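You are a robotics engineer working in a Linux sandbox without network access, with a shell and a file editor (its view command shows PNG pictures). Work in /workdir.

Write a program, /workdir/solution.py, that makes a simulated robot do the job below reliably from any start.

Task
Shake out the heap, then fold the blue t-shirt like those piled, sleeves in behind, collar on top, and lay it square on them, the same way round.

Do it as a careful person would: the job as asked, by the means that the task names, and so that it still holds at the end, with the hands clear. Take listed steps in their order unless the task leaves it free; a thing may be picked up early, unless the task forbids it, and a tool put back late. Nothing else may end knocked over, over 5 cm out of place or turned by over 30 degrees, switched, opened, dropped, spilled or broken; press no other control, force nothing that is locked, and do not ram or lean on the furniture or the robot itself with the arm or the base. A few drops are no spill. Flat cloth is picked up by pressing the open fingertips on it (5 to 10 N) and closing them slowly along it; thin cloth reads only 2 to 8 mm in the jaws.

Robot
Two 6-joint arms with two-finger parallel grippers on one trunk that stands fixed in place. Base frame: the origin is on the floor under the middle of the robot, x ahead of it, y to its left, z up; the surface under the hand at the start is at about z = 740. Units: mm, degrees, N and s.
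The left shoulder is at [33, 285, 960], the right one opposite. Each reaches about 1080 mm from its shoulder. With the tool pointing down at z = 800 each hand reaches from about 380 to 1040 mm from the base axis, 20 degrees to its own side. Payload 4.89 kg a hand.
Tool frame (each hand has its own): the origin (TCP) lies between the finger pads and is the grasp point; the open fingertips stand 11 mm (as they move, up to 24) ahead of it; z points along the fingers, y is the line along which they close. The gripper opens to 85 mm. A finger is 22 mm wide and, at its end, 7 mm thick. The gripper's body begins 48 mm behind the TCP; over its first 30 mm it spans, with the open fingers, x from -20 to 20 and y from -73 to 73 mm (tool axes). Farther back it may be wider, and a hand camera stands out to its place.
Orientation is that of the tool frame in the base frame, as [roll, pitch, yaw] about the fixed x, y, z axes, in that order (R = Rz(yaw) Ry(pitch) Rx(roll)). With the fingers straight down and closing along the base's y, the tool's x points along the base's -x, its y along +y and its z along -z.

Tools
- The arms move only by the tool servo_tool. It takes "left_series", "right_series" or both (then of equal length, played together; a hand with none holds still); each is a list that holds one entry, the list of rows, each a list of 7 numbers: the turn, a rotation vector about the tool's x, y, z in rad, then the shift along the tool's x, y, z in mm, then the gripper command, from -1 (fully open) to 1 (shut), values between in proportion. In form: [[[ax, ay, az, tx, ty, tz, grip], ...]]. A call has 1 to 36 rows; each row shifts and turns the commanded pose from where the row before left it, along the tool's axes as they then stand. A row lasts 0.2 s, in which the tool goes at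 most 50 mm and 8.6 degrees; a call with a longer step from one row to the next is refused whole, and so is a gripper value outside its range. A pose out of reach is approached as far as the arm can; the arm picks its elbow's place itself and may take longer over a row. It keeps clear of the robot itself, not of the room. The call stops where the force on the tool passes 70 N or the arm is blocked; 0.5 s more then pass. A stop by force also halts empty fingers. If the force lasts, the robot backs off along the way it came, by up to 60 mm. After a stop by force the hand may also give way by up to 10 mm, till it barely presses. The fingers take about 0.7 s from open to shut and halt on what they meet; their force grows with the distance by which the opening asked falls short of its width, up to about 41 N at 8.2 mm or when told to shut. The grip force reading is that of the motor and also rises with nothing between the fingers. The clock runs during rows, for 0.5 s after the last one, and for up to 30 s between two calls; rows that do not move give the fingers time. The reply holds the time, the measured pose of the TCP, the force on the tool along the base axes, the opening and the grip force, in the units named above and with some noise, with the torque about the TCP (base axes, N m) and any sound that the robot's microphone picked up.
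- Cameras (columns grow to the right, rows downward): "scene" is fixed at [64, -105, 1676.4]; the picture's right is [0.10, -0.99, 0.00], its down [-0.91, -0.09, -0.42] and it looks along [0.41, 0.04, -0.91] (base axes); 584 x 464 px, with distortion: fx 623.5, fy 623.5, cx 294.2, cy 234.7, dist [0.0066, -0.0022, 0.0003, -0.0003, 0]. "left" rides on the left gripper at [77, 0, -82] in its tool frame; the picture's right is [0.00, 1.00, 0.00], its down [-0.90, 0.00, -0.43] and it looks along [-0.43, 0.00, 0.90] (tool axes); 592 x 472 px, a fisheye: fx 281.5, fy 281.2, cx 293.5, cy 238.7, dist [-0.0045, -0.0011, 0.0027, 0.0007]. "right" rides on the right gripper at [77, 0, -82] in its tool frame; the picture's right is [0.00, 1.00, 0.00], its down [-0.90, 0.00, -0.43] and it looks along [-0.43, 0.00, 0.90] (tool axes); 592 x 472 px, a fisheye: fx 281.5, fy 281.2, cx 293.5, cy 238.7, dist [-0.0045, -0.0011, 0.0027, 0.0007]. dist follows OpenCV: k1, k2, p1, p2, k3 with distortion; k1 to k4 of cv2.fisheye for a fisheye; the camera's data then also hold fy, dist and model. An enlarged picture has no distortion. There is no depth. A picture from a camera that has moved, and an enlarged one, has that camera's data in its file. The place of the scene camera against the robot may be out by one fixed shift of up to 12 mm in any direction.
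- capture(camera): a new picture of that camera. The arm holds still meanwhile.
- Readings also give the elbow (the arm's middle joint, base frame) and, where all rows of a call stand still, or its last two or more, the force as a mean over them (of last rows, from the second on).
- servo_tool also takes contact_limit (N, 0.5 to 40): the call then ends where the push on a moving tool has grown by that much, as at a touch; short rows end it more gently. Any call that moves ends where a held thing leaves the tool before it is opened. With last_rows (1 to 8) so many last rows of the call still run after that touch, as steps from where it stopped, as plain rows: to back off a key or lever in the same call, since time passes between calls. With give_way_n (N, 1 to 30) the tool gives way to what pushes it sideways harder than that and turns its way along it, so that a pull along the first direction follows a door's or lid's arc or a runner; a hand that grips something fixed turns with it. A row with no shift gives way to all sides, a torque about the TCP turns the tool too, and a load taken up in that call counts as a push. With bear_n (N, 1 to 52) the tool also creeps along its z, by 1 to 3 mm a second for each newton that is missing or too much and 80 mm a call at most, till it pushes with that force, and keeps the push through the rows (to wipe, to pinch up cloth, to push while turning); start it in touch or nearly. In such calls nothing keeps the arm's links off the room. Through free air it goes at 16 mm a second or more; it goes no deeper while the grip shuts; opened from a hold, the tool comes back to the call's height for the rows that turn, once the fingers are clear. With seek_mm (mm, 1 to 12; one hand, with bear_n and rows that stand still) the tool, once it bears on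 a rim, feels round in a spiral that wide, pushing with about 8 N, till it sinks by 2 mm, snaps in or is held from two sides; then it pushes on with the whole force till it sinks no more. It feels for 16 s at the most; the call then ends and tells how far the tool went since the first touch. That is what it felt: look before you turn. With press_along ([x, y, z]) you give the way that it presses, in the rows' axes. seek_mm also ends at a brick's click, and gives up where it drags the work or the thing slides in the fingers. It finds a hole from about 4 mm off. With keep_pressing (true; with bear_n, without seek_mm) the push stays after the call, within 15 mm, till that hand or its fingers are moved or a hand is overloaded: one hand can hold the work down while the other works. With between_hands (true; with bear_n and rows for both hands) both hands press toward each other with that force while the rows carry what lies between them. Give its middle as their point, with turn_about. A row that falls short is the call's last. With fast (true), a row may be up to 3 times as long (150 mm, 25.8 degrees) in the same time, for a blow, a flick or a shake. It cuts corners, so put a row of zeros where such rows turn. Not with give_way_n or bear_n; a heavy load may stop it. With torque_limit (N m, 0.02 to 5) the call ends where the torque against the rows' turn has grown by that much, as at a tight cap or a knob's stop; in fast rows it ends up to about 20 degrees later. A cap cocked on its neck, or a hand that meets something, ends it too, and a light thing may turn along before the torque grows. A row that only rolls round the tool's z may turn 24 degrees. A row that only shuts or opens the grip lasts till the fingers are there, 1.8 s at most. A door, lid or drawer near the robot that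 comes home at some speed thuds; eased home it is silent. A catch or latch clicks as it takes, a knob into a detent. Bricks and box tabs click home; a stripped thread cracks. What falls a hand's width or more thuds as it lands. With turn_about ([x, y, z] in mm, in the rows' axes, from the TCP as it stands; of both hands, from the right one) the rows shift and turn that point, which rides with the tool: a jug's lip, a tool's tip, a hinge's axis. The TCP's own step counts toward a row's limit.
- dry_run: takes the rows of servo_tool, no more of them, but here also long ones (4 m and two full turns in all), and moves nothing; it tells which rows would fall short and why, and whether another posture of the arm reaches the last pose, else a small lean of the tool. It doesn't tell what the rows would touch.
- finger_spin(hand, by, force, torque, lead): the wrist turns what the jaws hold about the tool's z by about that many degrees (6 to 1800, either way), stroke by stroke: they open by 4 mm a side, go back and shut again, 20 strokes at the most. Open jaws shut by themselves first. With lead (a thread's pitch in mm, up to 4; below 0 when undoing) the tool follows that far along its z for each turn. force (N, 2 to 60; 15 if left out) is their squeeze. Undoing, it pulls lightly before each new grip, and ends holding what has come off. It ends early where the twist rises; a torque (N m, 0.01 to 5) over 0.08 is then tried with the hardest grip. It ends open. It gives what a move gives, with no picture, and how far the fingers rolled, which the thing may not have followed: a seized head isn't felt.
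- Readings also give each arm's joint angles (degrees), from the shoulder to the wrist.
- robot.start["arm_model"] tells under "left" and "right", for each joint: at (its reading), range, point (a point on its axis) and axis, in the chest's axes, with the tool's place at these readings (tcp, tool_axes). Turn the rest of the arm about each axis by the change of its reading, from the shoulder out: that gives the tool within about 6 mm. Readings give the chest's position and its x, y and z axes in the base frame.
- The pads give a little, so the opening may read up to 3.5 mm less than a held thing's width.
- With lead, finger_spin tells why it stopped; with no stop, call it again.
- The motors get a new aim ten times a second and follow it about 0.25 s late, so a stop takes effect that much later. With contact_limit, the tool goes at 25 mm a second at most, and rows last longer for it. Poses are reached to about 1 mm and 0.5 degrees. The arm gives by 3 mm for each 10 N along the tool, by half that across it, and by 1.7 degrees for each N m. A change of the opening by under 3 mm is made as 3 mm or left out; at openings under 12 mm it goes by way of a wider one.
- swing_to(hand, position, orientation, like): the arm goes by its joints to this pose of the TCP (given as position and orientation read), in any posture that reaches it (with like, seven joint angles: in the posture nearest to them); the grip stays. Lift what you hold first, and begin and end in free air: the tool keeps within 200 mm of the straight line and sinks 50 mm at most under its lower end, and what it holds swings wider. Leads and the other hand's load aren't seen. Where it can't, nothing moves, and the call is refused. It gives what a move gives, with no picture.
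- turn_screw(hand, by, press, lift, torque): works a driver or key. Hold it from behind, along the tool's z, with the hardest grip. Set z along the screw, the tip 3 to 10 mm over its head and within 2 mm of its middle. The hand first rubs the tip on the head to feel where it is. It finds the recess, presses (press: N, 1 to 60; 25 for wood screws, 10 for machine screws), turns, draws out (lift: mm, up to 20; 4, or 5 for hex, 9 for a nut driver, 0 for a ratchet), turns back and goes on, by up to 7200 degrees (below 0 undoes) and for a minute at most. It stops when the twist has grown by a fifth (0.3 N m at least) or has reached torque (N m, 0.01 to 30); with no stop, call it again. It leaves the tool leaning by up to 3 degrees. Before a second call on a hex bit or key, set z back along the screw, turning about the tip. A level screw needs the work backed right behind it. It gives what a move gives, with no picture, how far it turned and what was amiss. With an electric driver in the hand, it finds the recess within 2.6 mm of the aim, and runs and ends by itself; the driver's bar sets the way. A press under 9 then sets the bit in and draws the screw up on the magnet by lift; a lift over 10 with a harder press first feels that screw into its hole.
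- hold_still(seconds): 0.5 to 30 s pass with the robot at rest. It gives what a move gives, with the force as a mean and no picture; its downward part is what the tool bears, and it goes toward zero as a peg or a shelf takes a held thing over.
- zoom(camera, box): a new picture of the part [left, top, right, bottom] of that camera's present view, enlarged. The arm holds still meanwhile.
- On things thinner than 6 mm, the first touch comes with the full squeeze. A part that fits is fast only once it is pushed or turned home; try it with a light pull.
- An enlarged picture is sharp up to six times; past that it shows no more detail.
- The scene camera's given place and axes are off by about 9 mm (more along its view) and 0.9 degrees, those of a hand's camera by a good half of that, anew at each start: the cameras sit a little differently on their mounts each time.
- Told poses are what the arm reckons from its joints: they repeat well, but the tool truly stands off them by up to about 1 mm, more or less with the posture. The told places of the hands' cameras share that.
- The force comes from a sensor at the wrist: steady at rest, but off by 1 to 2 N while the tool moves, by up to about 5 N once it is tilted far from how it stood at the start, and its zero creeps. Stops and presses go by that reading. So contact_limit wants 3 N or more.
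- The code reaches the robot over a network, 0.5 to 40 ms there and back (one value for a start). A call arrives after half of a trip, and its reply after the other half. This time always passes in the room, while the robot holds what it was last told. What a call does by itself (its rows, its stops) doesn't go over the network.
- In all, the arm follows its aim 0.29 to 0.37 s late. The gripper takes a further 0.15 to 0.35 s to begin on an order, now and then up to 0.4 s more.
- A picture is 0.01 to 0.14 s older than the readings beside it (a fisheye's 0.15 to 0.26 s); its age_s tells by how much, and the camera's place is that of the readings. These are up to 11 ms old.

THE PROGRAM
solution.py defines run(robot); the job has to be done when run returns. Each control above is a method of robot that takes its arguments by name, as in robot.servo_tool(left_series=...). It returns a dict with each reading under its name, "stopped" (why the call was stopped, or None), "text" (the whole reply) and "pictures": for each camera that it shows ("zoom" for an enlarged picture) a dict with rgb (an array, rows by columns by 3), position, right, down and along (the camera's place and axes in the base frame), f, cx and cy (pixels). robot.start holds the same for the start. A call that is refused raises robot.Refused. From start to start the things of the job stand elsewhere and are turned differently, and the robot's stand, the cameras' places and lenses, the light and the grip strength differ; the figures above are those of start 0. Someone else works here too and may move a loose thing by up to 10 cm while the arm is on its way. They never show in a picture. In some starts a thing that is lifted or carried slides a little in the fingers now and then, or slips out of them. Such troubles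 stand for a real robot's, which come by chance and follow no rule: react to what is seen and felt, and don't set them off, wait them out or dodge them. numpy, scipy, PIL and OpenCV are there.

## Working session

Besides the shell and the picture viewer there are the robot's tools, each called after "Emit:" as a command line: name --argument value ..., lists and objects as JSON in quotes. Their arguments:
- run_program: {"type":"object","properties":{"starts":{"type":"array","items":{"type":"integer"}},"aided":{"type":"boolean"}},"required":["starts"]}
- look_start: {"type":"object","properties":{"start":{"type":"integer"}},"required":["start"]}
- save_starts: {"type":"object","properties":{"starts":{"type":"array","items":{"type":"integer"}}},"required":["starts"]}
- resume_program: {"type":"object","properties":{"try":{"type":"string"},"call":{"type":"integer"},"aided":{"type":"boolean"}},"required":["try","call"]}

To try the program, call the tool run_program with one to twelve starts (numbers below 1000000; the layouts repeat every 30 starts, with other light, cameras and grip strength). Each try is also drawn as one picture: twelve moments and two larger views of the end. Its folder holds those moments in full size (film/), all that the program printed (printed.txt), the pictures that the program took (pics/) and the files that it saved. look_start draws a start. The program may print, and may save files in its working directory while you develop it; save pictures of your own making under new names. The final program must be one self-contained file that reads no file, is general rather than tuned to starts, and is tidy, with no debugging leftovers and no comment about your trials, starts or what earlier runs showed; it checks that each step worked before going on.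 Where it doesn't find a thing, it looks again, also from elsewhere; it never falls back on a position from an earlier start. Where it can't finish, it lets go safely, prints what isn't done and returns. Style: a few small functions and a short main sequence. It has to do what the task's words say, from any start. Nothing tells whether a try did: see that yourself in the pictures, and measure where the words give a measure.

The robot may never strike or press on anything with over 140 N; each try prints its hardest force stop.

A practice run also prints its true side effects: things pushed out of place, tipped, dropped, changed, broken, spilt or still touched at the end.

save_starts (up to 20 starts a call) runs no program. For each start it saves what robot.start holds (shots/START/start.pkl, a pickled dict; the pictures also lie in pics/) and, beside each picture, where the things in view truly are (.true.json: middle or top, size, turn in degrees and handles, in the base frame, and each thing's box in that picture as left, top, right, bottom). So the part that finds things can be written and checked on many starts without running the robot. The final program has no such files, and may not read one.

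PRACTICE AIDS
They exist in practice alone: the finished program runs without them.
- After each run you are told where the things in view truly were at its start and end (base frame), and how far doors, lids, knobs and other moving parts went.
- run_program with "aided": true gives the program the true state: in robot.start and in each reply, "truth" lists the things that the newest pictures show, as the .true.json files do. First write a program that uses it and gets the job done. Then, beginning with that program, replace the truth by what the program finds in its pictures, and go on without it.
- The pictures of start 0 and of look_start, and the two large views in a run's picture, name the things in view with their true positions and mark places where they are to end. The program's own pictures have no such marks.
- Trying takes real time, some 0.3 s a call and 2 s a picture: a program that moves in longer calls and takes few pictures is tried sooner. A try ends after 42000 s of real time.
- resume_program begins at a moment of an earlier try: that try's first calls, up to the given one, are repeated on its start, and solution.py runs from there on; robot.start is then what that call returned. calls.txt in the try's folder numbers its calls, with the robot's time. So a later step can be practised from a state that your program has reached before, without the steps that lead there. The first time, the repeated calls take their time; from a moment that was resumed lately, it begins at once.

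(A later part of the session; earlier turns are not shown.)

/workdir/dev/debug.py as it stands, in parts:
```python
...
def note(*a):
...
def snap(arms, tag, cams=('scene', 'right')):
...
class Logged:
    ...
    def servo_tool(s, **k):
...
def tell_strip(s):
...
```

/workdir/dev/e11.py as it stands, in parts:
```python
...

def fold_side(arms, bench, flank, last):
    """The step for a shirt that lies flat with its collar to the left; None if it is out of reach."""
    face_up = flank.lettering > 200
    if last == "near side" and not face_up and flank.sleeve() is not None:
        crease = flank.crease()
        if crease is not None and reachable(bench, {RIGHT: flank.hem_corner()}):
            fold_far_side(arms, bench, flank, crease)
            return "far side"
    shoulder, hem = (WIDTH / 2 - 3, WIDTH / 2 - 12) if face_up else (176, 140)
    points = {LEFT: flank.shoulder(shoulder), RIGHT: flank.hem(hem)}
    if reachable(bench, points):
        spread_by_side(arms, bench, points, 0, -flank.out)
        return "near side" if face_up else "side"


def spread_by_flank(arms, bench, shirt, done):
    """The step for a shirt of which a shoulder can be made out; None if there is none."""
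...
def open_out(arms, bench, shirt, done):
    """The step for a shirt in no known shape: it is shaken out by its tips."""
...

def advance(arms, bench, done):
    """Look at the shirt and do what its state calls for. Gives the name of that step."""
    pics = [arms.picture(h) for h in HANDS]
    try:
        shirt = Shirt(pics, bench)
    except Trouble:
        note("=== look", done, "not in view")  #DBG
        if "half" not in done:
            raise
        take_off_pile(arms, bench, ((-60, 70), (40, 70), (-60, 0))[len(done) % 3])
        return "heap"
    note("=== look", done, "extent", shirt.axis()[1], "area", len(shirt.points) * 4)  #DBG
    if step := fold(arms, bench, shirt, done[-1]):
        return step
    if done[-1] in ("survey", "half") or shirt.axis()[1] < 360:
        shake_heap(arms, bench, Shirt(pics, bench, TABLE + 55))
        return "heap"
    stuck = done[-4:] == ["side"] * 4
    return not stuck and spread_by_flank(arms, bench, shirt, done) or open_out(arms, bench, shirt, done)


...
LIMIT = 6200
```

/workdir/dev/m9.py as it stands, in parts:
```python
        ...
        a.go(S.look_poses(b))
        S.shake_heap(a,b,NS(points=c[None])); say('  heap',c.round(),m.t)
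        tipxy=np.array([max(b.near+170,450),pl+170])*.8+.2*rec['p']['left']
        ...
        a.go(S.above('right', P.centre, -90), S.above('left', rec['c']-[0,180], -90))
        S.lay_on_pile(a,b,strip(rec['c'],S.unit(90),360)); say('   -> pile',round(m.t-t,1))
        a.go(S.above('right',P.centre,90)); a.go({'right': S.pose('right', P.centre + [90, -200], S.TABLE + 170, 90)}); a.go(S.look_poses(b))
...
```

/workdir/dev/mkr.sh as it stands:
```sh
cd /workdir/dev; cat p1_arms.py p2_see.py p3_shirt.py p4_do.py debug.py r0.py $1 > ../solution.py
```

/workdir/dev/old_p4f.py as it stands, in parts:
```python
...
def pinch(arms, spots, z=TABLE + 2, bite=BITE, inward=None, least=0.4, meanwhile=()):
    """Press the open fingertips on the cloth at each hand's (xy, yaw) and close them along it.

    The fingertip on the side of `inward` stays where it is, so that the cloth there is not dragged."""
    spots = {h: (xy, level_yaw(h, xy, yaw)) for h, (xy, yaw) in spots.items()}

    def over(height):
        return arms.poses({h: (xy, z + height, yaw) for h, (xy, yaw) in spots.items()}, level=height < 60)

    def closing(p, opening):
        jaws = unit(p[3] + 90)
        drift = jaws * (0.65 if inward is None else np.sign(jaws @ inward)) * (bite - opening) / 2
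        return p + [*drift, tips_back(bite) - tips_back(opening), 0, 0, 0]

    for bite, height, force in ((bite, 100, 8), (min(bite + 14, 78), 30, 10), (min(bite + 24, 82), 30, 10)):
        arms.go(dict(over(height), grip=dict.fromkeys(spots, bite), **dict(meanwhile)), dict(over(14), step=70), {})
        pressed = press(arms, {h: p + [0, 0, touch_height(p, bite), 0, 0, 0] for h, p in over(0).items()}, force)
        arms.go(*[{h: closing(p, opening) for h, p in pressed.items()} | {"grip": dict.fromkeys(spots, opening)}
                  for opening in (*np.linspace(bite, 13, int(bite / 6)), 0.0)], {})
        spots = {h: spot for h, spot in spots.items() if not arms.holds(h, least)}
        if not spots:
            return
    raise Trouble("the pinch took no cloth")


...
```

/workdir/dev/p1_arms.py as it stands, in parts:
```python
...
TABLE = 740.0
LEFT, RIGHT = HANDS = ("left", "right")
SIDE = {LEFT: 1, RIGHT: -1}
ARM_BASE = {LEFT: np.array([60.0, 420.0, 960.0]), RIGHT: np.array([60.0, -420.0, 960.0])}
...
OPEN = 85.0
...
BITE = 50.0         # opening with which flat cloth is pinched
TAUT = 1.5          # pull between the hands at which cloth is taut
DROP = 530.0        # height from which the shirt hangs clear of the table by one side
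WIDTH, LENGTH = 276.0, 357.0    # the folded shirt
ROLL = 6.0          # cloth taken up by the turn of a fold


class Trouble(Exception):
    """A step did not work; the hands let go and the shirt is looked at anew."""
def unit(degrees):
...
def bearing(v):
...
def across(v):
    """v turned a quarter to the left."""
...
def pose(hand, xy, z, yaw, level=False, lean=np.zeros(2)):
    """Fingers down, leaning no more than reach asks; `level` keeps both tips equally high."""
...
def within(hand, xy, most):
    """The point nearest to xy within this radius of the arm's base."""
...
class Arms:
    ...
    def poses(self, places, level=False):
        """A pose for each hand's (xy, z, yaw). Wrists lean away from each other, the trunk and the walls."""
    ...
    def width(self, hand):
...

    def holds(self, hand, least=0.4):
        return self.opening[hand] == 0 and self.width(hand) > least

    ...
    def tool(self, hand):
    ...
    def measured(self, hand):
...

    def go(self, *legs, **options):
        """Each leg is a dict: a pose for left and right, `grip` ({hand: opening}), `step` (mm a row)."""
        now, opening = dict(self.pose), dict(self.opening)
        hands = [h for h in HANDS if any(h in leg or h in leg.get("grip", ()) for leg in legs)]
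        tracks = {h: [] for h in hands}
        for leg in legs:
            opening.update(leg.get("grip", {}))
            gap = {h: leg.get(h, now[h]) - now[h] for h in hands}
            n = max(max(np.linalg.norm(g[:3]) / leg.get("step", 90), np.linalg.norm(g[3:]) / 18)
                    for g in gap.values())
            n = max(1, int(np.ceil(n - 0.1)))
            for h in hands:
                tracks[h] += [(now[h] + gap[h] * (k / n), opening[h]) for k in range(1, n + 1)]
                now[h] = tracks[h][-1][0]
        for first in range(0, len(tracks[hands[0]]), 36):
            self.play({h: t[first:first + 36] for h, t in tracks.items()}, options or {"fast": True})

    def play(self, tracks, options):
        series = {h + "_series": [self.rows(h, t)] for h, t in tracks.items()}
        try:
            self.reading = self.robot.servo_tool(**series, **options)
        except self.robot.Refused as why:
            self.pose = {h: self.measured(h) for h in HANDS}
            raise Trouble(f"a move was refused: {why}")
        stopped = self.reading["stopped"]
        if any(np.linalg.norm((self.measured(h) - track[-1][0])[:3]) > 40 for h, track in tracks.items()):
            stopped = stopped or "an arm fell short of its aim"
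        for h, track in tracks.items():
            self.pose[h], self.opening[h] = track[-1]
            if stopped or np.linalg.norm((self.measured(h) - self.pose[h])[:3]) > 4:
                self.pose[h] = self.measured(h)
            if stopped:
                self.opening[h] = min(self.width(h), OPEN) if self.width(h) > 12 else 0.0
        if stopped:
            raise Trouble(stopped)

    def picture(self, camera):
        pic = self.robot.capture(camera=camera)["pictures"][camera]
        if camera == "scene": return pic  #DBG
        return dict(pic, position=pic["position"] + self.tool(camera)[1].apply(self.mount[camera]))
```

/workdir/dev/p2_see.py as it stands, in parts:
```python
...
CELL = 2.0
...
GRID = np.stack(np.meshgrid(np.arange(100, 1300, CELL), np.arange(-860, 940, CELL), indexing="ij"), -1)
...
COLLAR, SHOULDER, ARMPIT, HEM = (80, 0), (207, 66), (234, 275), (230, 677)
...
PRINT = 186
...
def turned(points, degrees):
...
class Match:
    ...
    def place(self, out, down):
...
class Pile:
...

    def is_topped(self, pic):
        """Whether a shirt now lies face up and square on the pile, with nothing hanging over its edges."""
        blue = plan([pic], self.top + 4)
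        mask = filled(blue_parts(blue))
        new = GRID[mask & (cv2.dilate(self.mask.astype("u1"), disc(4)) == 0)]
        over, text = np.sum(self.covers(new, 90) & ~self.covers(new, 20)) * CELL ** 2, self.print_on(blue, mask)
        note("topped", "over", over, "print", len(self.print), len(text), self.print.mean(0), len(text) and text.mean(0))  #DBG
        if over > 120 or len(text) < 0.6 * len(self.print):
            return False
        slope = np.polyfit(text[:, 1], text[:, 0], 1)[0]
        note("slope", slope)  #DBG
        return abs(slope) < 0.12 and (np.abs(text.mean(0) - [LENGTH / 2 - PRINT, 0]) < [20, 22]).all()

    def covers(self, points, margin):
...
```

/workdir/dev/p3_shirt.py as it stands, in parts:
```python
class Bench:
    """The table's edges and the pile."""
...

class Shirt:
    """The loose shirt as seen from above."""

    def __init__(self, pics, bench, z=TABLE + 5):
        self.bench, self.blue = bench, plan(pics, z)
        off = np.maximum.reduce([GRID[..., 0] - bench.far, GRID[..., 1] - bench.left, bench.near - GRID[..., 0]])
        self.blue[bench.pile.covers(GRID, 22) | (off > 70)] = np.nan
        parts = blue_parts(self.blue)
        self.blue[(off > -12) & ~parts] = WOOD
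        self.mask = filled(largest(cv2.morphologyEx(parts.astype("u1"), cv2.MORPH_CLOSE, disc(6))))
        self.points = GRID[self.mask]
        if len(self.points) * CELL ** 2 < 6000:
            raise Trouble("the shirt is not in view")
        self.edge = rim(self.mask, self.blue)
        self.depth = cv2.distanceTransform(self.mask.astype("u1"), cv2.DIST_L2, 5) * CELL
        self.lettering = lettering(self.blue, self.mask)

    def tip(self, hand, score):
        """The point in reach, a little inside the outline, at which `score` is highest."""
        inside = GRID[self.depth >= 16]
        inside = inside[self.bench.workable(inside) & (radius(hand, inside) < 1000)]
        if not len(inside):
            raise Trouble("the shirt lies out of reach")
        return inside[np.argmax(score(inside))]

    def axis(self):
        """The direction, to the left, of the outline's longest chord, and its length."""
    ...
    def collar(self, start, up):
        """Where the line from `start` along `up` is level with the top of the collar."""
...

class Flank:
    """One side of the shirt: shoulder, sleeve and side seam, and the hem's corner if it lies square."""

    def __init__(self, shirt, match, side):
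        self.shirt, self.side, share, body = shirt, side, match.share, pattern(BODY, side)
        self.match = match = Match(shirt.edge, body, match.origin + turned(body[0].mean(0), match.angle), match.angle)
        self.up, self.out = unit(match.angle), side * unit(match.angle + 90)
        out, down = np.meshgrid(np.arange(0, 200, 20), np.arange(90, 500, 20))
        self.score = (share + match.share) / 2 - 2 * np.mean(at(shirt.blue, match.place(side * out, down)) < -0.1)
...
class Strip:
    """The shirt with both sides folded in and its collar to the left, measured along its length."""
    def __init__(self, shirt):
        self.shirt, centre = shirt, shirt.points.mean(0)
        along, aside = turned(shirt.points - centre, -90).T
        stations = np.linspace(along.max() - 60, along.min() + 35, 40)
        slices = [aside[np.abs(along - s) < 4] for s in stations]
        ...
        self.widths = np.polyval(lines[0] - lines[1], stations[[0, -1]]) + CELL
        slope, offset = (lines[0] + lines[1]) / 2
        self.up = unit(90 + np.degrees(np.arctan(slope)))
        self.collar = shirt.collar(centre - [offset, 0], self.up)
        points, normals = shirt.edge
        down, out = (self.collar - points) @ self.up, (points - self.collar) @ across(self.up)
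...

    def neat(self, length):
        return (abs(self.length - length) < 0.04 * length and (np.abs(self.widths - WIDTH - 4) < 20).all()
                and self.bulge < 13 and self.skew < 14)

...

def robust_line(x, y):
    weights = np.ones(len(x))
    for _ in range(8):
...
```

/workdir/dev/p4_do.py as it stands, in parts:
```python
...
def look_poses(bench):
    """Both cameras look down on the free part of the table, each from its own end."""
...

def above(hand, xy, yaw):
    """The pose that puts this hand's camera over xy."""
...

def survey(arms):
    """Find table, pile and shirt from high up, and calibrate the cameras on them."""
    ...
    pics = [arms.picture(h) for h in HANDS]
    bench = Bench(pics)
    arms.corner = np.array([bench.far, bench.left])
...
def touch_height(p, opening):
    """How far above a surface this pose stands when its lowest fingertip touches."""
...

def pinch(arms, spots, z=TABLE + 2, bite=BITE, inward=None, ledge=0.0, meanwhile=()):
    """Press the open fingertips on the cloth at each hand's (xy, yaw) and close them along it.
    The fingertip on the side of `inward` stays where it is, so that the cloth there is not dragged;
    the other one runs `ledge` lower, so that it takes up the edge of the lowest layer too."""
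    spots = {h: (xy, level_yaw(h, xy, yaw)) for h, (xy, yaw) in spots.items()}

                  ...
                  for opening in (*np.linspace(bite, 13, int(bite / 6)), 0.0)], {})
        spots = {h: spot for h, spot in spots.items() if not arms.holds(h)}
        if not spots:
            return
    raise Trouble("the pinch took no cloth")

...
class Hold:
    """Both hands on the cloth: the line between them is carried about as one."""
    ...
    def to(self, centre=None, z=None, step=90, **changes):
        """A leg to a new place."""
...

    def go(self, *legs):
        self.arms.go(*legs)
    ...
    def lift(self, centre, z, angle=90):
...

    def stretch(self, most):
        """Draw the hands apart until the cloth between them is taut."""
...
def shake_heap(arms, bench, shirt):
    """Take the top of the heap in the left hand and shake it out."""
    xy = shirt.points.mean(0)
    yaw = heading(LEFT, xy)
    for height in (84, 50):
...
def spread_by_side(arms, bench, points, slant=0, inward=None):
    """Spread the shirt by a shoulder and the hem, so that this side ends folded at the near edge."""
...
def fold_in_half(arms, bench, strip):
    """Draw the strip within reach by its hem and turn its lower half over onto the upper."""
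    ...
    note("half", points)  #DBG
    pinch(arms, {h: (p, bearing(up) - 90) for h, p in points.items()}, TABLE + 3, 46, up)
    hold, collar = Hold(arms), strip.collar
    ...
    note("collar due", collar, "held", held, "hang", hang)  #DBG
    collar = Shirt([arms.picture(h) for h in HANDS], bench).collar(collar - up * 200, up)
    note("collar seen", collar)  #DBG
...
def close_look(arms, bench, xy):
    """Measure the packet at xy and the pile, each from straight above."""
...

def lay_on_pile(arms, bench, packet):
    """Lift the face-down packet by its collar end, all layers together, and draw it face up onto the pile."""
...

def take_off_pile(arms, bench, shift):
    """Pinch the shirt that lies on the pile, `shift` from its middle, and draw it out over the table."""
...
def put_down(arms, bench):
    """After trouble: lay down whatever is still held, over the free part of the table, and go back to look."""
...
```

```bash
cd /workdir; for r in 018_start49 021_start31 021_start33 021_start34 021_start42 021_start49 021_start56; do echo == $r; grep -A14 "^half" runs/$r/log.txt | grep -E "rows|press|TROUBLE" | cut -c1-140; done; cat dev/k1.py; cat dev/mr.py
```

```text
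== 018_start49
#101 rows 9 t=222.0 (+2.7) real 13 |l [ 569 -124  781] F[ 0.  -0.7  0.6] w46.2 |r [ 348 -114  781] F[-0.6 -0.2  0.1] w45.9 
#102 rows 3 t=223.3 (+1.3) real 32 |l [ 570 -124  766] F[-1.4  1.4  7.5] w46.6 |r [ 348 -112  765] F[-0.2 -0.5  5.5] w46.2 
press left 738.9 6.9 right 738.9 5.4
#103 rows 9 t=225.8 (+2.5) real 98 |l [ 570 -102  768] F[-0.8 -3.6 12.4] w4.8 |r [348 -90 768] F[-0.3 -4.3 14.4] w5.9 
#104 rows 9 t=228.2 (+2.4) real 73 |l [ 575  -44 1039] F[ 0.8 -0.9  0.4] w4.1 |r [ 348  -33 1040] F[-0.2 -0.5 -0.3] w5.2 
#107 rows 10 t=231.1 (+2.9) real 90 |l [581 265 783] F[-0.4 -0.4  1.3] w4.4 |r [353 274 781] F[-0.1 -0.7  0.6] w5.2 
#108 rows 13 t=235.2 (+4.1) real 94 |l [ 620  360 1104] F[-0.2 -0.3 -0.2] w85.1 |r [ 622  -14 1104] F[-0.8  0.   0. ] w84.7 
== 021_start31
#79 rows 10 t=157.5 (+3.0) real 38 |l [708 -94 780] F[-0.5  0.   0.3] w46.4 |r [489 -93 781] F[-0.1 -0.1  0.5] w46.0 
#80 rows 3 t=158.8 (+1.3) real 65 |l [708 -94 765] F[-1.   0.3  4.2] w46.4 |r [490 -94 766] F[-1.5  0.7  8.1] w46.4 
press left 739.0 3.9 right 739.0 7.6
#81 rows 9 t=162.0 (+3.2) real 225 |l [709 -73 767] F[-0.7 -2.6  9.2] w8.0 |r [490 -73 768] F[-1.3 -3.3 13. ] w7.2 
#82 rows 9 t=164.6 (+2.6) real 268 |l [ 713  -36 1038] F[-0.2 -0.4 -0.2] w6.8 |r [ 489  -36 1038] F[ 0.1 -0.1  0.1] w6.1 
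#85 rows 10 t=167.6 (+3.0) real 218 |l [717 262 782] F[-0.4 -0.5  2.3] w7.2 |r [492 261 782] F[ 0.1 -0.8  1.5] w6.5 
#86 rows 13 t=171.4 (+3.8) real 86 |l [ 757  410 1105] F[-0.3 -0.3 -0.2] w84.7 |r [ 733   -6 1102] F[-0.8  0.2 -0.1] w85.1 
== 021_start33
#79 rows 9 t=156.3 (+2.6) real 24 |l [566 -90 781] F[-0.5 -0.6  0.8] w46.4 |r [348 -82 781] F[0.1 0.4 0.5] w46.0 
#80 rows 3 t=157.7 (+1.4) real 63 |l [568 -88 765] F[-0.9 -0.3  5.1] w46.4 |r [348 -82 765] F[0.2 1.5 6.9] w46.8 
press left 739.0 4.3 right 739.0 6.4
#81 rows 9 t=160.8 (+3.1) real 349 |l [567 -66 768] F[-1.  -3.  10.5] w3.9 |r [348 -61 768] F[ 0.6 -3.6 14.2] w6.2 
#82 rows 9 t=163.4 (+2.6) real 224 |l [ 569  -39 1041] F[-0.5 -0.3  0.6] w3.9 |r [ 345  -32 1039] F[ 0.2  0.5 -0.2] w5.1 
#85 rows 10 t=167.1 (+3.7) real 130 |l [570 265 782] F[-0.6 -1.   2.7] w3.9 |r [345 271 783] F[1.  0.1 0.9] w3.9 
#86 rows 13 t=171.0 (+3.9) real 121 |l [ 599  358 1104] F[-0.3 -0.5  0.6] w85.0 |r [ 598    5 1103] F[-0.2  0.  -0.4] w85.0 
== 021_start34
#80 rows 10 t=163.0 (+2.9) real 32 |l [763  25 783] F[-1.1  0.7  0.1] w46.0 |r [548  23 780] F[-0.4 -0.1  0.6] w46.4 
#81 rows 3 t=164.3 (+1.3) real 75 |l [766  26 766] F[-0.3  0.5  6.9] w46.4 |r [547  22 765] F[-0.3  0.6  5.7] w46.8 
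press left 739.0 6.8 right 739.0 5.1
#82 rows 9 t=167.4 (+3.1) real 329 |l [766  46 769] F[-1.  -2.9 12.8] w5.6 |r [548  44 768] F[-0.1 -3.4 13.1] w6.8 
#83 rows 10 t=170.3 (+2.9) real 223 |l [ 769   10 1042] F[-0.3  0.6  0. ] w4.8 |r [ 545    8 1042] F[ 0.1  0.2 -0.1] w5.6 
#86 rows 10 t=173.3 (+3.0) real 103 |l [763 308 782] F[-0.6  0.1  0.1] w5.2 |r [537 305 781] F[-0.1 -0.7  0.8] w5.6 
#87 rows 13 t=177.1 (+3.8) real 104 |l [ 781  528 1104] F[-0.6  0.  -0.4] w85.2 |r [ 626  132 1104] F[-0.4  0.3 -0.1] w85.2 
== 021_start42
#76 rows 10 t=153.7 (+2.9) real 27 |l [639 -47 781] F[-0.2  0.1 -0.5] w46.4 |r [419 -44 781] F[ 0.4  1.2 -0.1] w46.0 
#77 rows 3 t=154.9 (+1.2) real 42 |l [636 -46 766] F[-0.6  0.2  6.2] w46.8 |r [421 -42 766] F[-0.7  0.7  6.3] w46.4 
press left 739.1 6.7 right 739.1 6.4
#78 rows 9 t=157.3 (+2.4) real 261 |l [635 -24 768] F[-2.7 -1.9 12.4] w4.4 |r [421 -20 768] F[-1.9 -2.2 14.9] w6.0 
#79 rows 9 t=159.7 (+2.4) real 246 |l [ 638  -38 1034] F[-1.  -0.3 -0.4] w4.0 |r [ 416  -36 1034] F[ 0.7  0.4 -0.6] w6.0 
#82 rows 10 t=162.5 (+2.8) real 150 |l [642 245 783] F[-1.3 -1.2  2.1] w4.0 |r [419 248 783] F[1.6 0.1 1.3] w6.0 
#83 rows 13 t=166.4 (+3.9) real 103 |l [ 694  456 1104] F[-0.2  0.   0. ] w85.2 |r [ 695   14 1102] F[ 0.4  1.1 -0.4] w85.2 
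== 021_start49
#82 rows 9 t=163.3 (+2.6) real 49 |l [ 573 -124  780] F[-0.6 -0.2  0.2] w45.9 |r [ 352 -128  781] F[-0.4  0.   0.3] w45.9 
#83 rows 3 t=164.6 (+1.3) real 125 |l [ 574 -125  765] F[-1.5 -0.3  5.3] w46.2 |r [ 352 -129  765] F[-0.5  0.2  8.2] w46.2 
press left 738.9 5.1 right 738.9 7.9
#84 rows 9 t=167.1 (+2.5) real 247 |l [ 573 -103  768] F[-1.3 -3.9 12.4] w5.2 |r [ 351 -106  768] F[ 1.2 -1.5  8.2] w4.4 
#85 rows 9 t=169.6 (+2.5) real 100 |l [ 574  -34 1036] F[-0.1 -0.5 -0.4] w4.4 |r [ 346  -39 1036] F[ 0.2  0.  -0.3] w4.4 
#88 rows 11 t=172.6 (+3.0) real 110 |l [571 284 784] F[-0.1 -1.2  0.9] w4.4 |r [344 279 782] F[ 0.  -0.4  0.8] w4.4 
#89 rows 13 t=176.6 (+4.0) real 116 |l [ 620  360 1104] F[-0.4  0.1 -0.4] w84.7 |r [ 620  -18 1103] F[-0.7 -0.1 -0.1] w85.1 
== 021_start56
#81 rows 10 t=162.4 (+2.9) real 44 |l [ 575 -262  779] F[-1.2  0.5  0.6] w45.9 |r [ 345 -255  781] F[ 0.8 -0.6 -0.3] w46.2 
#82 rows 3 t=163.6 (+1.2) real 95 |l [ 572 -262  767] F[0.2 0.5 5.8] w46.2 |r [ 347 -254  766] F[-0.3 -0.4  6.1] w47.3 
press left 741.1 5.2 right 741.1 6.4
#83 rows 9 t=166.7 (+3.1) real 148 |l [ 572 -240  769] F[-1.8 -1.1 10.9] w3.1 |r [ 346 -232  769] F[ 1.3 -3.3 13. ] w6.5 
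#84 rows 9 t=169.1 (+2.4) real 104 |l [ 568  -40 1035] F[-0.2  0.6  0.3] w3.1 |r [ 336  -34 1036] F[ 0.6 -0.6 -0.4] w5.4 
#87 rows 10 t=171.9 (+2.8) real 126 |l [567 259 782] F[-0.2 -0.5  1.2] w3.1 |r [334 268 783] F[ 0.6 -1.2  1.6] w5.4 
#88 rows 13 t=175.9 (+4.0) real 131 |l [ 575  250 1103] F[ 0.4  0.1 -0.1] w85.3 |r [ 574 -200 1103] F[ 0.2 -0.4 -0.5] w85.3 


LAY = {(366, 9): (0, 190, 497.0, -412.0, 17.0), (716, 63): (1, 445, 793.0, -360.0, 17.0), (654, -13): (2, 445, 785.0, -366.0, 13.0),  (436, 23): (7, 190, 502.0, -410.0, -12.0), (402, -159): (24, 200, 459.0, -433.0, 11.0), (356, -78): (26, 200, 430.0, -522.0, -3.0)}
def run(robot):
    arms = Arms(Logged(robot))
    c = [t for t in robot.start["truth"] if "works" in t["name"]][0]["centre"][:2]
    _, _, px, py, ang = LAY[min(LAY, key=lambda k: np.hypot(k[0] - c[0], k[1] - c[1]))]
    up = unit(ang); top = 785; hang = 290; fold = np.array([px, py]) - up * 184; z = top + hang
    arms.go(arms.poses({LEFT: ((600, 60), 1120, 0), RIGHT: ((400, -80), 1120, 0)}) | {"grip": dict.fromkeys(HANDS, 0.)})
    hold = Hold(arms, {LEFT: 0, RIGHT: 0}); hold.span = 234
    def go(tag, *legs):
        try: arms.go(*legs)
        except Trouble as e: print("TROUBLE", e)
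        last = legs[-1]
        print(tag, {h: (np.round(last[h]).astype(int).tolist(), np.round(arms.measured(h) - last[h]).astype(int).tolist()) for h in HANDS}, arms.reading["text"][:200].split("time:")[0], flush=True)
    go("lift", *hold.lift(fold - up * 45, z + 45, ang + 90)[1:])
    for margin in (45, 60, 75, 90) if px < 600 else ():
        go(f"m{margin} high", hold.to(fold - up * margin, z + 45))
        go(f"m{margin} low", hold.to(z=z - 30))
    end = fold + up * (hang - 3)
    go("drape", hold.to(fold - up * 10, z - 52), hold.to(end - up * 95, top + 48))
    go("end", hold.to(end, top + 22, step=30))
    ends = arms.poses({h: (p[:2] + 55 * up, top + 15, p[3]) for h, p in arms.pose.items()})
    go("sweep", {"grip": dict.fromkeys(HANDS, 30.0)}, dict({h: p + [0, 0, touch_height(p, 30), 0, 0, 0] for h, p in ends.items()}, step=20))
    go("up", hold.to(end - up * 60, top + 220))
# mock check of a resume experiment
import sys,os,pickle; sys.path[:0]=['/workdir','/workdir/dev']; os.chdir('/tmp')
import solution as S, numpy as np
from mock import Mock
S.press=lambda arms,aims,f:(arms.go(aims),aims)[1]
S.Arms.holds=lambda s,h,least=0: s.opening[h]==0
S.note=lambda *a: print(*a) if 'v' in sys.argv or not str(a[0]).startswith('#') else 0
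m=Mock(12); a=S.Arms(S.Logged(m)); 
a.go({'left':S.pose('left',(638,200),1100,0),'right':S.pose('right',(416,-200),1100,0)})
a.go(a.poses({'left':((638,-38),1016,0),'right':((416,-36),1016,0)})|{'grip':dict.fromkeys(S.HANDS,0.)})
m.start=dict(m.start,**{k:v for k,v in m.reply().items() if k!='pictures'})
def cap(camera):
    r=m.reply(); n={'left':88,'right':87,'scene':96}[camera]
    r['pictures']={camera:pickle.load(open(f'/workdir/runs/021_start42/c{n:03d}_{camera}.pkl','rb'))['pic']}; return r
m.capture=cap
S.run(m); print('sim time',m.t)
```

```bash
cd /workdir/dev; mkdir -p bak028; cp p1_arms.py p2_see.py p3_shirt.py p4_do.py e11.py bak028/; wc -l p?_*.py; grep -n "^class\|^def" p2_see.py p3_shirt.py
python - <<'E'
import re
def sub(f,a,b):
    s=open(f).read(); assert s.count(a)==1,(f,a,s.count(a)); open(f,'w').write(s.replace(a,b))
def cut(f,a,b,new):
    s=open(f).read(); i=s.index(a); j=s.index(b,i+1) if b else len(s); open(f,'w').write(s[:i]+new+s[j:])
sub('p1_arms.py','WIDTH, LENGTH = 276.0, 357.0','WIDTH, LENGTH = 276.0, 372.0')
sub('p1_arms.py','''    def holds(self, hand, least=0.4):
        return self.opening[hand] == 0 and self.width(hand) > least''','''    def holds(self, hand, least=THIN):
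        return self.opening[hand] == 0 and self.width(hand) > least''')
sub('p1_arms.py','''TAUT = 1.5 ''','''THIN = 0.4          # least opening that shows cloth between the fingers
TAUT = 1.5 ''')
sub('p1_arms.py','''    def go(self, *legs, **options):''','''    def go(self, *legs):''')
sub('p1_arms.py','''for h, t in tracks.items()}, options or {"fast": True})''','''for h, t in tracks.items()})''')
sub('p1_arms.py','''def play(self, tracks, options):''','''def play(self, tracks):''')
sub('p1_arms.py','''servo_tool(**series, **options)''','''servo_tool(**series, fast=True)''')
sub('p1_arms.py','''self.tool(camera)[1].apply(self.mount[camera]))
''','''self.tool(camera)[1].apply(self.mount[camera]))

    def pictures(self):
        return [self.picture(h) for h in HANDS]
''')
f=[f for f in('p2_see.py','p3_shirt.py') if 'def is_topped' in open(f).read()][0]
sub(f,'''~self.covers(new, 20))''','''~self.covers(new, 25))''')
sub(f,'''(np.abs(text.mean(0) - [LENGTH / 2 - PRINT, 0]) < [20, 22]).all()''','''(np.abs(text.mean(0) - [LENGTH / 2 - PRINT - 2, 0]) < [20, 25]).all()''')
f=[f for f in('p2_see.py','p3_shirt.py') if 'class Shirt' in open(f).read()][0]
sub(f,'''* CELL ** 2 < 6000:''','''* CELL ** 2 < 15000:''')
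sub(f,'''    def tip(self, hand, score):''','''    def middle(self):
        """The point of the cloth nearest to its middle that is clear of the pile."""
        inside = GRID[self.depth >= min(16, self.depth.max())]
        return inside[np.argmin(np.linalg.norm(inside - self.points.mean(0), axis=1)
                                + 1e4 * self.bench.pile.covers(inside, 42))]

    def tip(self, hand, score):''')
sub(f,'''class Flank:''','''def loose_shirt(pics, bench, z=TABLE + 5):
    """The shirt beside the pile, or None if these pictures show none."""
    try:
        return Shirt(pics, bench, z)
    except Trouble:
        return None


class Flank:''')
sub(f,'''        slope, offset = (lines[0] + lines[1]) / 2
        self.up = unit(90 + np.degrees(np.arctan(slope)))
        self.collar = shirt.collar(centre - [offset, 0], self.up)
''','''        self.up = unit(min(np.arange(75, 105, 0.25), key=lambda angle: box_area(turned(shirt.points, -angle))))
        self.collar = shirt.collar(centre - [(lines[0] + lines[1])[1] / 2, 0], self.up)
''')
sub(f,'''(np.abs(self.widths - WIDTH - 4) < 20).all()''','''(np.abs(self.widths - WIDTH - 6) < 24).all()''')
sub(f,'''def robust_line(x, y):''','''def box_area(points):
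    return np.prod(np.diff(np.percentile(points, [0.5, 99.5], axis=0), axis=0))


def robust_line(x, y):''')

f='p4_do.py'
sub(f,'''def above(hand, xy, yaw):''','''def high_poses(x):
    """Both cameras look over the whole table."""
    return {h: pose(h, (x, 260 * SIDE[h]), TABLE + 460, 0) for h in HANDS} | {"grip": dict.fromkeys(HANDS, OPEN)}


def above(hand, xy, yaw):''')
cut(f,'def survey(arms):','    bench = Bench(pics)','''def survey(arms, x):
    """Find table, pile and shirt from high up, and calibrate the cameras on them."""
    arms.go(high_poses(x))
    pics = arms.pictures()
''')
sub(f,'ledge=0.0, meanwhile=()):','ledge=0.0, least=THIN, meanwhile=()):')
sub(f,'''so that it takes up the edge of the lowest layer too."""''','''so that it takes up the edge of the lowest layer too.
    A hand that holds no more than `least` tries again with a wider bite."""''')
sub(f,'''if not arms.holds(h)}
        if not spots''','''if not arms.holds(h, least)}
        if not spots''')
sub(f,'"the pinch took no cloth"','"the pinch took too little cloth"')
sub(f,'''    xy = shirt.points.mean(0)
    yaw = heading''','''    xy = shirt.middle()
    yaw = heading''')
sub(f,'TABLE + 3, 46, up)','TABLE + 3, 46, up, ledge=2.5, least=3.4)')
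sub(f,'Shirt([arms.picture(h) for h in HANDS], bench).collar','Shirt(arms.pictures(), bench).collar')
cut(f,'def lay_on_pile','def take_off_pile','''def pinch_packet(arms, packet):
    """Pinch the shoulders of the face-down packet together with the hem that lies on them."""
    hem = 2 * packet.length + ROLL - HEM[1]
    inner, side = np.clip(hem + 16, 70, 92), packet.widths[0] / 2 - 24
    bite = min(inner - 6, 80)
    points = {h: packet.place(-SIDE[h] * side, inner - bite / 2) for h in HANDS}
    note("pins", points, "hem", hem, "inner", inner, "bite", bite)  #DBG
    arms.go({LEFT: pose(LEFT, points[LEFT] + [40, 40], TABLE + 250, -20)})
    pinch(arms, {h: (p, bearing(packet.up) - 90) for h, p in points.items()}, TABLE + 7, bite, -packet.up, 7.0, 6.0)
    snap(arms, "pinched", HANDS)  #DBG
    return Hold(arms)


def lay_on_pile(arms, bench, packet):
    """Lift the packet by its collar end and draw it face up over the pile's near edge onto the pile."""
    pile, hold = bench.pile, pinch_packet(arms, packet)
    note("pile", pile.centre, pile.angle, pile.length, pile.width)  #DBG
    up, (down, leftward) = unit(pile.angle), turned(packet.collar - hold.centre, -bearing(packet.up))
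    angle = pile.angle + 90 - np.degrees(np.arcsin(unit(hold.angle) @ packet.up))
    fold, hang = pile.centre - up * packet.length / 2 + across(up) * leftward, packet.length - down
    start = fold - up * np.clip(fold[0] - hold.span / 2 * up[1] - 215, 30, 70)
    end, z = fold + up * hang, pile.top + hang
    hold.go(hold.to(z=hold.z + 40, step=40, span=hold.span + 4), hold.to(hold.centre - packet.up * 170, z - 15, step=70),
            *hold.lift(start, z + 45, angle)[1:], hold.to(), hold.to())
    hold.go(hold.to(z=z - 18, step=24), hold.to(fold + up * 10, z - 24, step=28),
            hold.to(end - up * 65, pile.top + 66, step=45), hold.to(end, pile.top + 34, step=19),
            hold.to(z=pile.top + 24))
    snap(arms, "landed", HANDS)  #DBG
    ends = arms.poses({h: (within(h, p[:2] + 56 * up, 1036), pile.top + 16, p[3]) for h, p in arms.pose.items()})
    arms.go({"grip": dict.fromkeys(HANDS, 30.0)},
            dict({h: p + [0, 0, touch_height(p, 30), 0, 0, 0] for h, p in ends.items()}, step=20))
    snap(arms, "swept", HANDS)  #DBG
    arms.go(arms.poses({h: (p[:2], pile.top + 110, p[3]) for h, p in arms.pose.items()}),
            hold.to(end - up * 60, pile.top + 220) | {"grip": dict.fromkeys(HANDS, OPEN)},
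            {LEFT: look_poses(bench)[LEFT]}, above(RIGHT, pile.centre, -90))


''')
s=open('e11.py').read()
mid=s[s.index('def fold_side'):s.index('def advance')]
open('p5_main.py','w').write('''

# ---------------------------------------------------------------- choosing the next step

def finish(arms, bench, shirt):
    """Lay the packet on the pile and see whether it lies square there; None if it is not neat enough to go there."""
    packet, step = close_look(arms, bench, shirt.points.mean(0)), None
    tell_strip(packet); note("neat", packet.neat(LENGTH - 3))  #DBG
    if packet.neat(LENGTH - 3):
        lay_on_pile(arms, bench, packet)
        snap(arms, "end", ("scene",))  #DBG
        pics = arms.pictures()
        step = "pile" if bench.pile.is_topped(pics[1]) and not loose_shirt(pics, bench, bench.pile.top) else "astray"
        for p in (above(RIGHT, bench.pile.centre, 90), {RIGHT: pose(RIGHT, bench.pile.centre + [90, -200], TABLE + 170, 90)}):  #DBG
            arms.go(p); snap(arms, "turned", (RIGHT,))  #DBG
    arms.go(look_poses(bench))
    return step


def fold_strip(arms, bench, shirt):
    """Fold the strip in half if it is neat, else let its far side fall open again; None if it is no strip."""
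    strip = Strip(shirt)
    tell_strip(strip); note("neat", strip.neat(HEM[1] + 8))  #DBG
    if strip.neat(HEM[1] + 8):
        fold_in_half(arms, bench, strip)
        return "half"
    if strip.length > 600:
        spread_by_side(arms, bench, {h: shirt.tip(h, lambda p: p @ [-1, SIDE[h]]) for h in HANDS})
        return "near side"


'''+mid+'''def begin(arms, bench, pics, done):
    """Shake the shirt out from wherever it lies; it is looked for from high up too."""
    heap = loose_shirt(pics, bench, TABLE + 55)
    if not heap:
        arms.go(high_poses(VIEWS[len(done) % 3]))
        heap = loose_shirt(arms.pictures(), bench, TABLE + 55)
    if heap:
        shake_heap(arms, bench, heap)
    elif "half" in done:
        take_off_pile(arms, bench, ((-60, 70), (40, 70), (-60, 0))[len(done) % 3])
    else:
        raise Trouble("the shirt is not in view")
    return "heap"


def advance(arms, bench, done):
    """Look at the shirt and do what its state calls for. Gives the name of that step."""
    pics, last = arms.pictures(), done[-1]
    shirt = loose_shirt(pics, bench)
    note("=== look", done, *(("extent", shirt.axis()[1], "area", len(shirt.points) * 4) if shirt else ()))  #DBG
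    if not shirt or shirt.axis()[1] < 360 or last in ("survey", "astray", "trouble"):
        return begin(arms, bench, pics, done)
    if last == "half":
        return finish(arms, bench, shirt) or begin(arms, bench, pics, done)
    return (last == "far side" and fold_strip(arms, bench, shirt)
            or done[-4:] != ["side"] * 4 and spread_by_flank(arms, bench, shirt, done)
            or open_out(arms, bench, shirt, done))


def recover(arms, bench):
    for _ in range(3):
        try:
            return put_down(arms, bench)
        except Trouble as why:
            print("While letting go:", why)
            note("TROUBLE2", why)  #DBG


def run(robot):
    robot, t0 = Logged(robot), time.time()  #DBG
    arms, bench, done, troubles = Arms(robot), None, ["survey"], 0
    for steps_left in range(STEPS, 0, -1):
        if done[-1] == "pile" or troubles == 5 or done[-1] == "astray" and steps_left < 9:
            break
        if time.time() - t0 > LIMIT + (3500 if done[-1] in ("near side", "far side", "half") else 0) or done[-1] == "astray" and not REDO:  #DBG
            snap(arms, "timeout", HANDS); break  #DBG
        try:
            bench = bench or survey(arms, VIEWS[troubles % 3])
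            note(bench.near, bench.far, bench.left, bench.pile.centre, bench.pile.angle, bench.pile.left)  #DBG
            done.append(advance(arms, bench, done))
            troubles = 0
        except Trouble as why:
            print("Looking again:", why)
            note("TROUBLE", why); snap(arms, "trouble", ("scene",))  #DBG
            troubles += 1
            if bench:
                done += ["trouble"] * (troubles > 1)
                recover(arms, bench)
    note("finished", done, time.time() - t0)  #DBG
    print("Steps:", ", ".join(done))
    print({"pile": "The shirt lies folded on the pile.",
           "astray": "Not done: the shirt is folded, but it does not lie square on the pile."}
          .get(done[-1], "Not done: the shirt is not folded and laid on the pile."))
''')
sub('p1_arms.py','''ROLL = 6.0          # cloth taken up by the turn of a fold
''','''ROLL = 6.0          # cloth taken up by the turn of a fold
VIEWS = 540, 680, 440   # x of the places from which the whole table is looked over
STEPS = 28          # steps after which the job is given up; it takes nine if all goes well
''')
E
cat > mk.sh <<'E'
# dev build: mk.sh [extra file]; final build: mk.sh final
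cd /workdir/dev
if [ "$1" = final ]; then cat p1_arms.py p2_see.py p3_shirt.py p4_do.py p5_main.py | grep -v '#DBG' > ../solution.py
else cat p1_arms.py p2_see.py p3_shirt.py p4_do.py p5_main.py debug.py $1 > ../solution.py; fi
E
sed -i 's/p4_do.py debug.py/p4_do.py p5_main.py debug.py/' mkr.sh
echo 'LIMIT, REDO = 7500, False' >> debug.py
sh mk.sh; cd ..; python -c "import solution"; python dev/t10.py '018_start49' '021*' '023*' '026*' '027*' '028*'; sed -i 's/a.go(S.look_poses(b))\n        S.shake_heap//; s/NS(points=c\[None\])/NS(middle=lambda:c)/; s/S.unit(90),360)/S.unit(90),368)/; s/def stretch/S.Arms.pictures=lambda s:0\ndef stretch/' dev/m9.py; time sh dev/mall.sh hf
```

```text
  201 p1_arms.py
  201 p2_see.py
  175 p3_shirt.py
  387 p4_do.py
  964 total
p2_see.py:17:def project(pic, points):
p2_see.py:29:def blueness(pic):
p2_see.py:41:def disc(mm):
p2_see.py:45:def plan(pics, z):
p2_see.py:60:def largest(mask):
p2_see.py:65:def filled(mask):
p2_see.py:70:def blue_parts(blue):
p2_see.py:75:def lettering(blue, mask):
p2_see.py:81:def rim(mask, blue):
p2_see.py:92:def at(chart, points):
p2_see.py:97:def turned(points, degrees):
p2_see.py:102:def pattern(lines, side=1):
p2_see.py:114:class Match:
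p2_see.py:135:def matches(edge, shape, angles, about=None, count=8):
p2_see.py:151:class Pile:
p3_shirt.py:2:class Bench:
p3_shirt.py:22:class Shirt:
p3_shirt.py:86:class Flank:
p3_shirt.py:140:class Strip:
p3_shirt.py:169:def robust_line(x, y):
018_start49 [471.3 355.6] 87.8 362.9 [291. 297.] 4.3 5.7 [480.0, 331.0, 742.0]
021_start31 [613.2 334. ] 90.0 349.3 [273. 284.] 3.1 1.8 [605.0, 322.0, 742.0]
021_start33 [455.2 346.9] 90.8 360.0 [275. 285.] 1.9 2.4 [466.0, 335.0, 742.0]
021_start34 [637.8 382.5] 91.5 354.3 [288. 281.] 3.1 0.7 [631.0, 367.0, 742.0]
021_start42 [536.4 331. ] 89.2 350.5 [271. 290.] 3.0 1.9 [532.0, 310.0, 742.0]
021_start49 [461.8 358. ] 90.0 352.7 [280. 295.] 4.5 0.9 [460.0, 343.0, 742.0]
021_start56 [450.8 369.7] 92.5 349.7 [285. 291.] 5.7 0.8 [452.0, 353.0, 742.0]
023_start42 [533.3 330. ] 90.0 350.1 [270. 291.] 2.3 1.6 [532.0, 309.0, 742.0]
026_start42 [528. 328.] 91.5 357.7 [269. 290.] 2.7 1.8 [533.0, 307.0, 742.0]
027_start42 [534. 326.] 90.0 373.6 [267. 279.] 10.4 3.7 [532.0, 306.0, 742.0]
028_start42 [534.6 328. ] 90.0 374.5 [267. 281.] 10.4 2.4 [532.0, 307.0, 742.0]
== 0 248.0 894.0 566.0 -227
    !!! ['lay_on_pile'] {'near': (14, (48, 7, 8))}
    !!! ['lay_on_pile'] {'near': (2, (44, 7, 8))}
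== 14 444.0 1150.0 804.0 27
    !!! ['lay_on_pile', 'pinch_packet', 'pinch', 'pinch', '<lambda>'] {'near': (0, (48, 8, 2))}
    !!! ['lay_on_pile', 'pinch_packet', 'pinch', 'pinch'] {'near': (8, (40, 8, 2))}
== 24 240.0 902.0 474.0 -255
    !!! ['lay_on_pile'] {'near': (14, (47, 7, 8))}
    !!! ['lay_on_pile'] {'near': (2, (40, 7, 8))}
== 26 270.0 888.0 468.0 -358
    !!! ['lay_on_pile'] {'near': (2, (41, 7, 8))}
real	1m7.727s
user	2m12.144s
sys	0m0.306s
```

```bash
cd /workdir; cat > dev/k2.py <<'E'


import types
Arms.holds = lambda s, h, least=0: s.opening[h] == 0
def press(arms, aims, force): return {h: p + [0, 0, 6, 0, 0, 0] for h, p in aims.items()}
def snap(*a): pass
_play = Arms.play
def play(self, tracks):
    t = self.reading["time"]; n = len(next(iter(tracks.values())))
    try: _play(self, tracks)
    except Trouble as e: print("TROUBLE", e)
    if LOUD: print(n, "extra %.1f" % (self.reading["time"] - t - n * .2 - .5), {h: (np.round(k[-1][0][:3]).astype(int).tolist(), np.round(self.measured(h) - k[-1][0]).astype(int).tolist()) for h, k in tracks.items()}, self.reading["text"].split("time:")[0][:200].strip())
Arms.play = play
_go = Arms.go
def run(robot):
    global LOUD
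    LOUD = False
    arms = Arms(Logged(robot)); b = survey(arms, 540); LOUD = True
    x = max(b.near + 48, 350) + 110; side = 106
    limit = ARM_BASE[RIGHT][1] + np.sqrt(max(880 ** 2 - (x - side - 60) ** 2, 0))
    collar = np.array([x, max(min(limit, 320), b.pile.left + LENGTH + 45) + 15]); up = unit(90)
    packet = types.SimpleNamespace(length=368, up=up, collar=collar, widths=np.array([275, 285]), place=lambda o, d: collar - d * up + o * across(up))
    arms.go(above(RIGHT, b.pile.centre, -90), above(LEFT, collar - up * 180, -90))
    g = lay_on_pile.__globals__; old = g["pinch_packet"]
    def pp(arms, packet):
        high = types.SimpleNamespace(**vars(packet)); g["TABLE"] += 130 * (b.pile.left < 0)
        hold = old(arms, high); g["TABLE"] = 740.0; return hold
    g["pinch_packet"] = pp
    lay_on_pile(arms, b, packet)
E
sh dev/mk.sh k2.py
```

```text
(no output)
```

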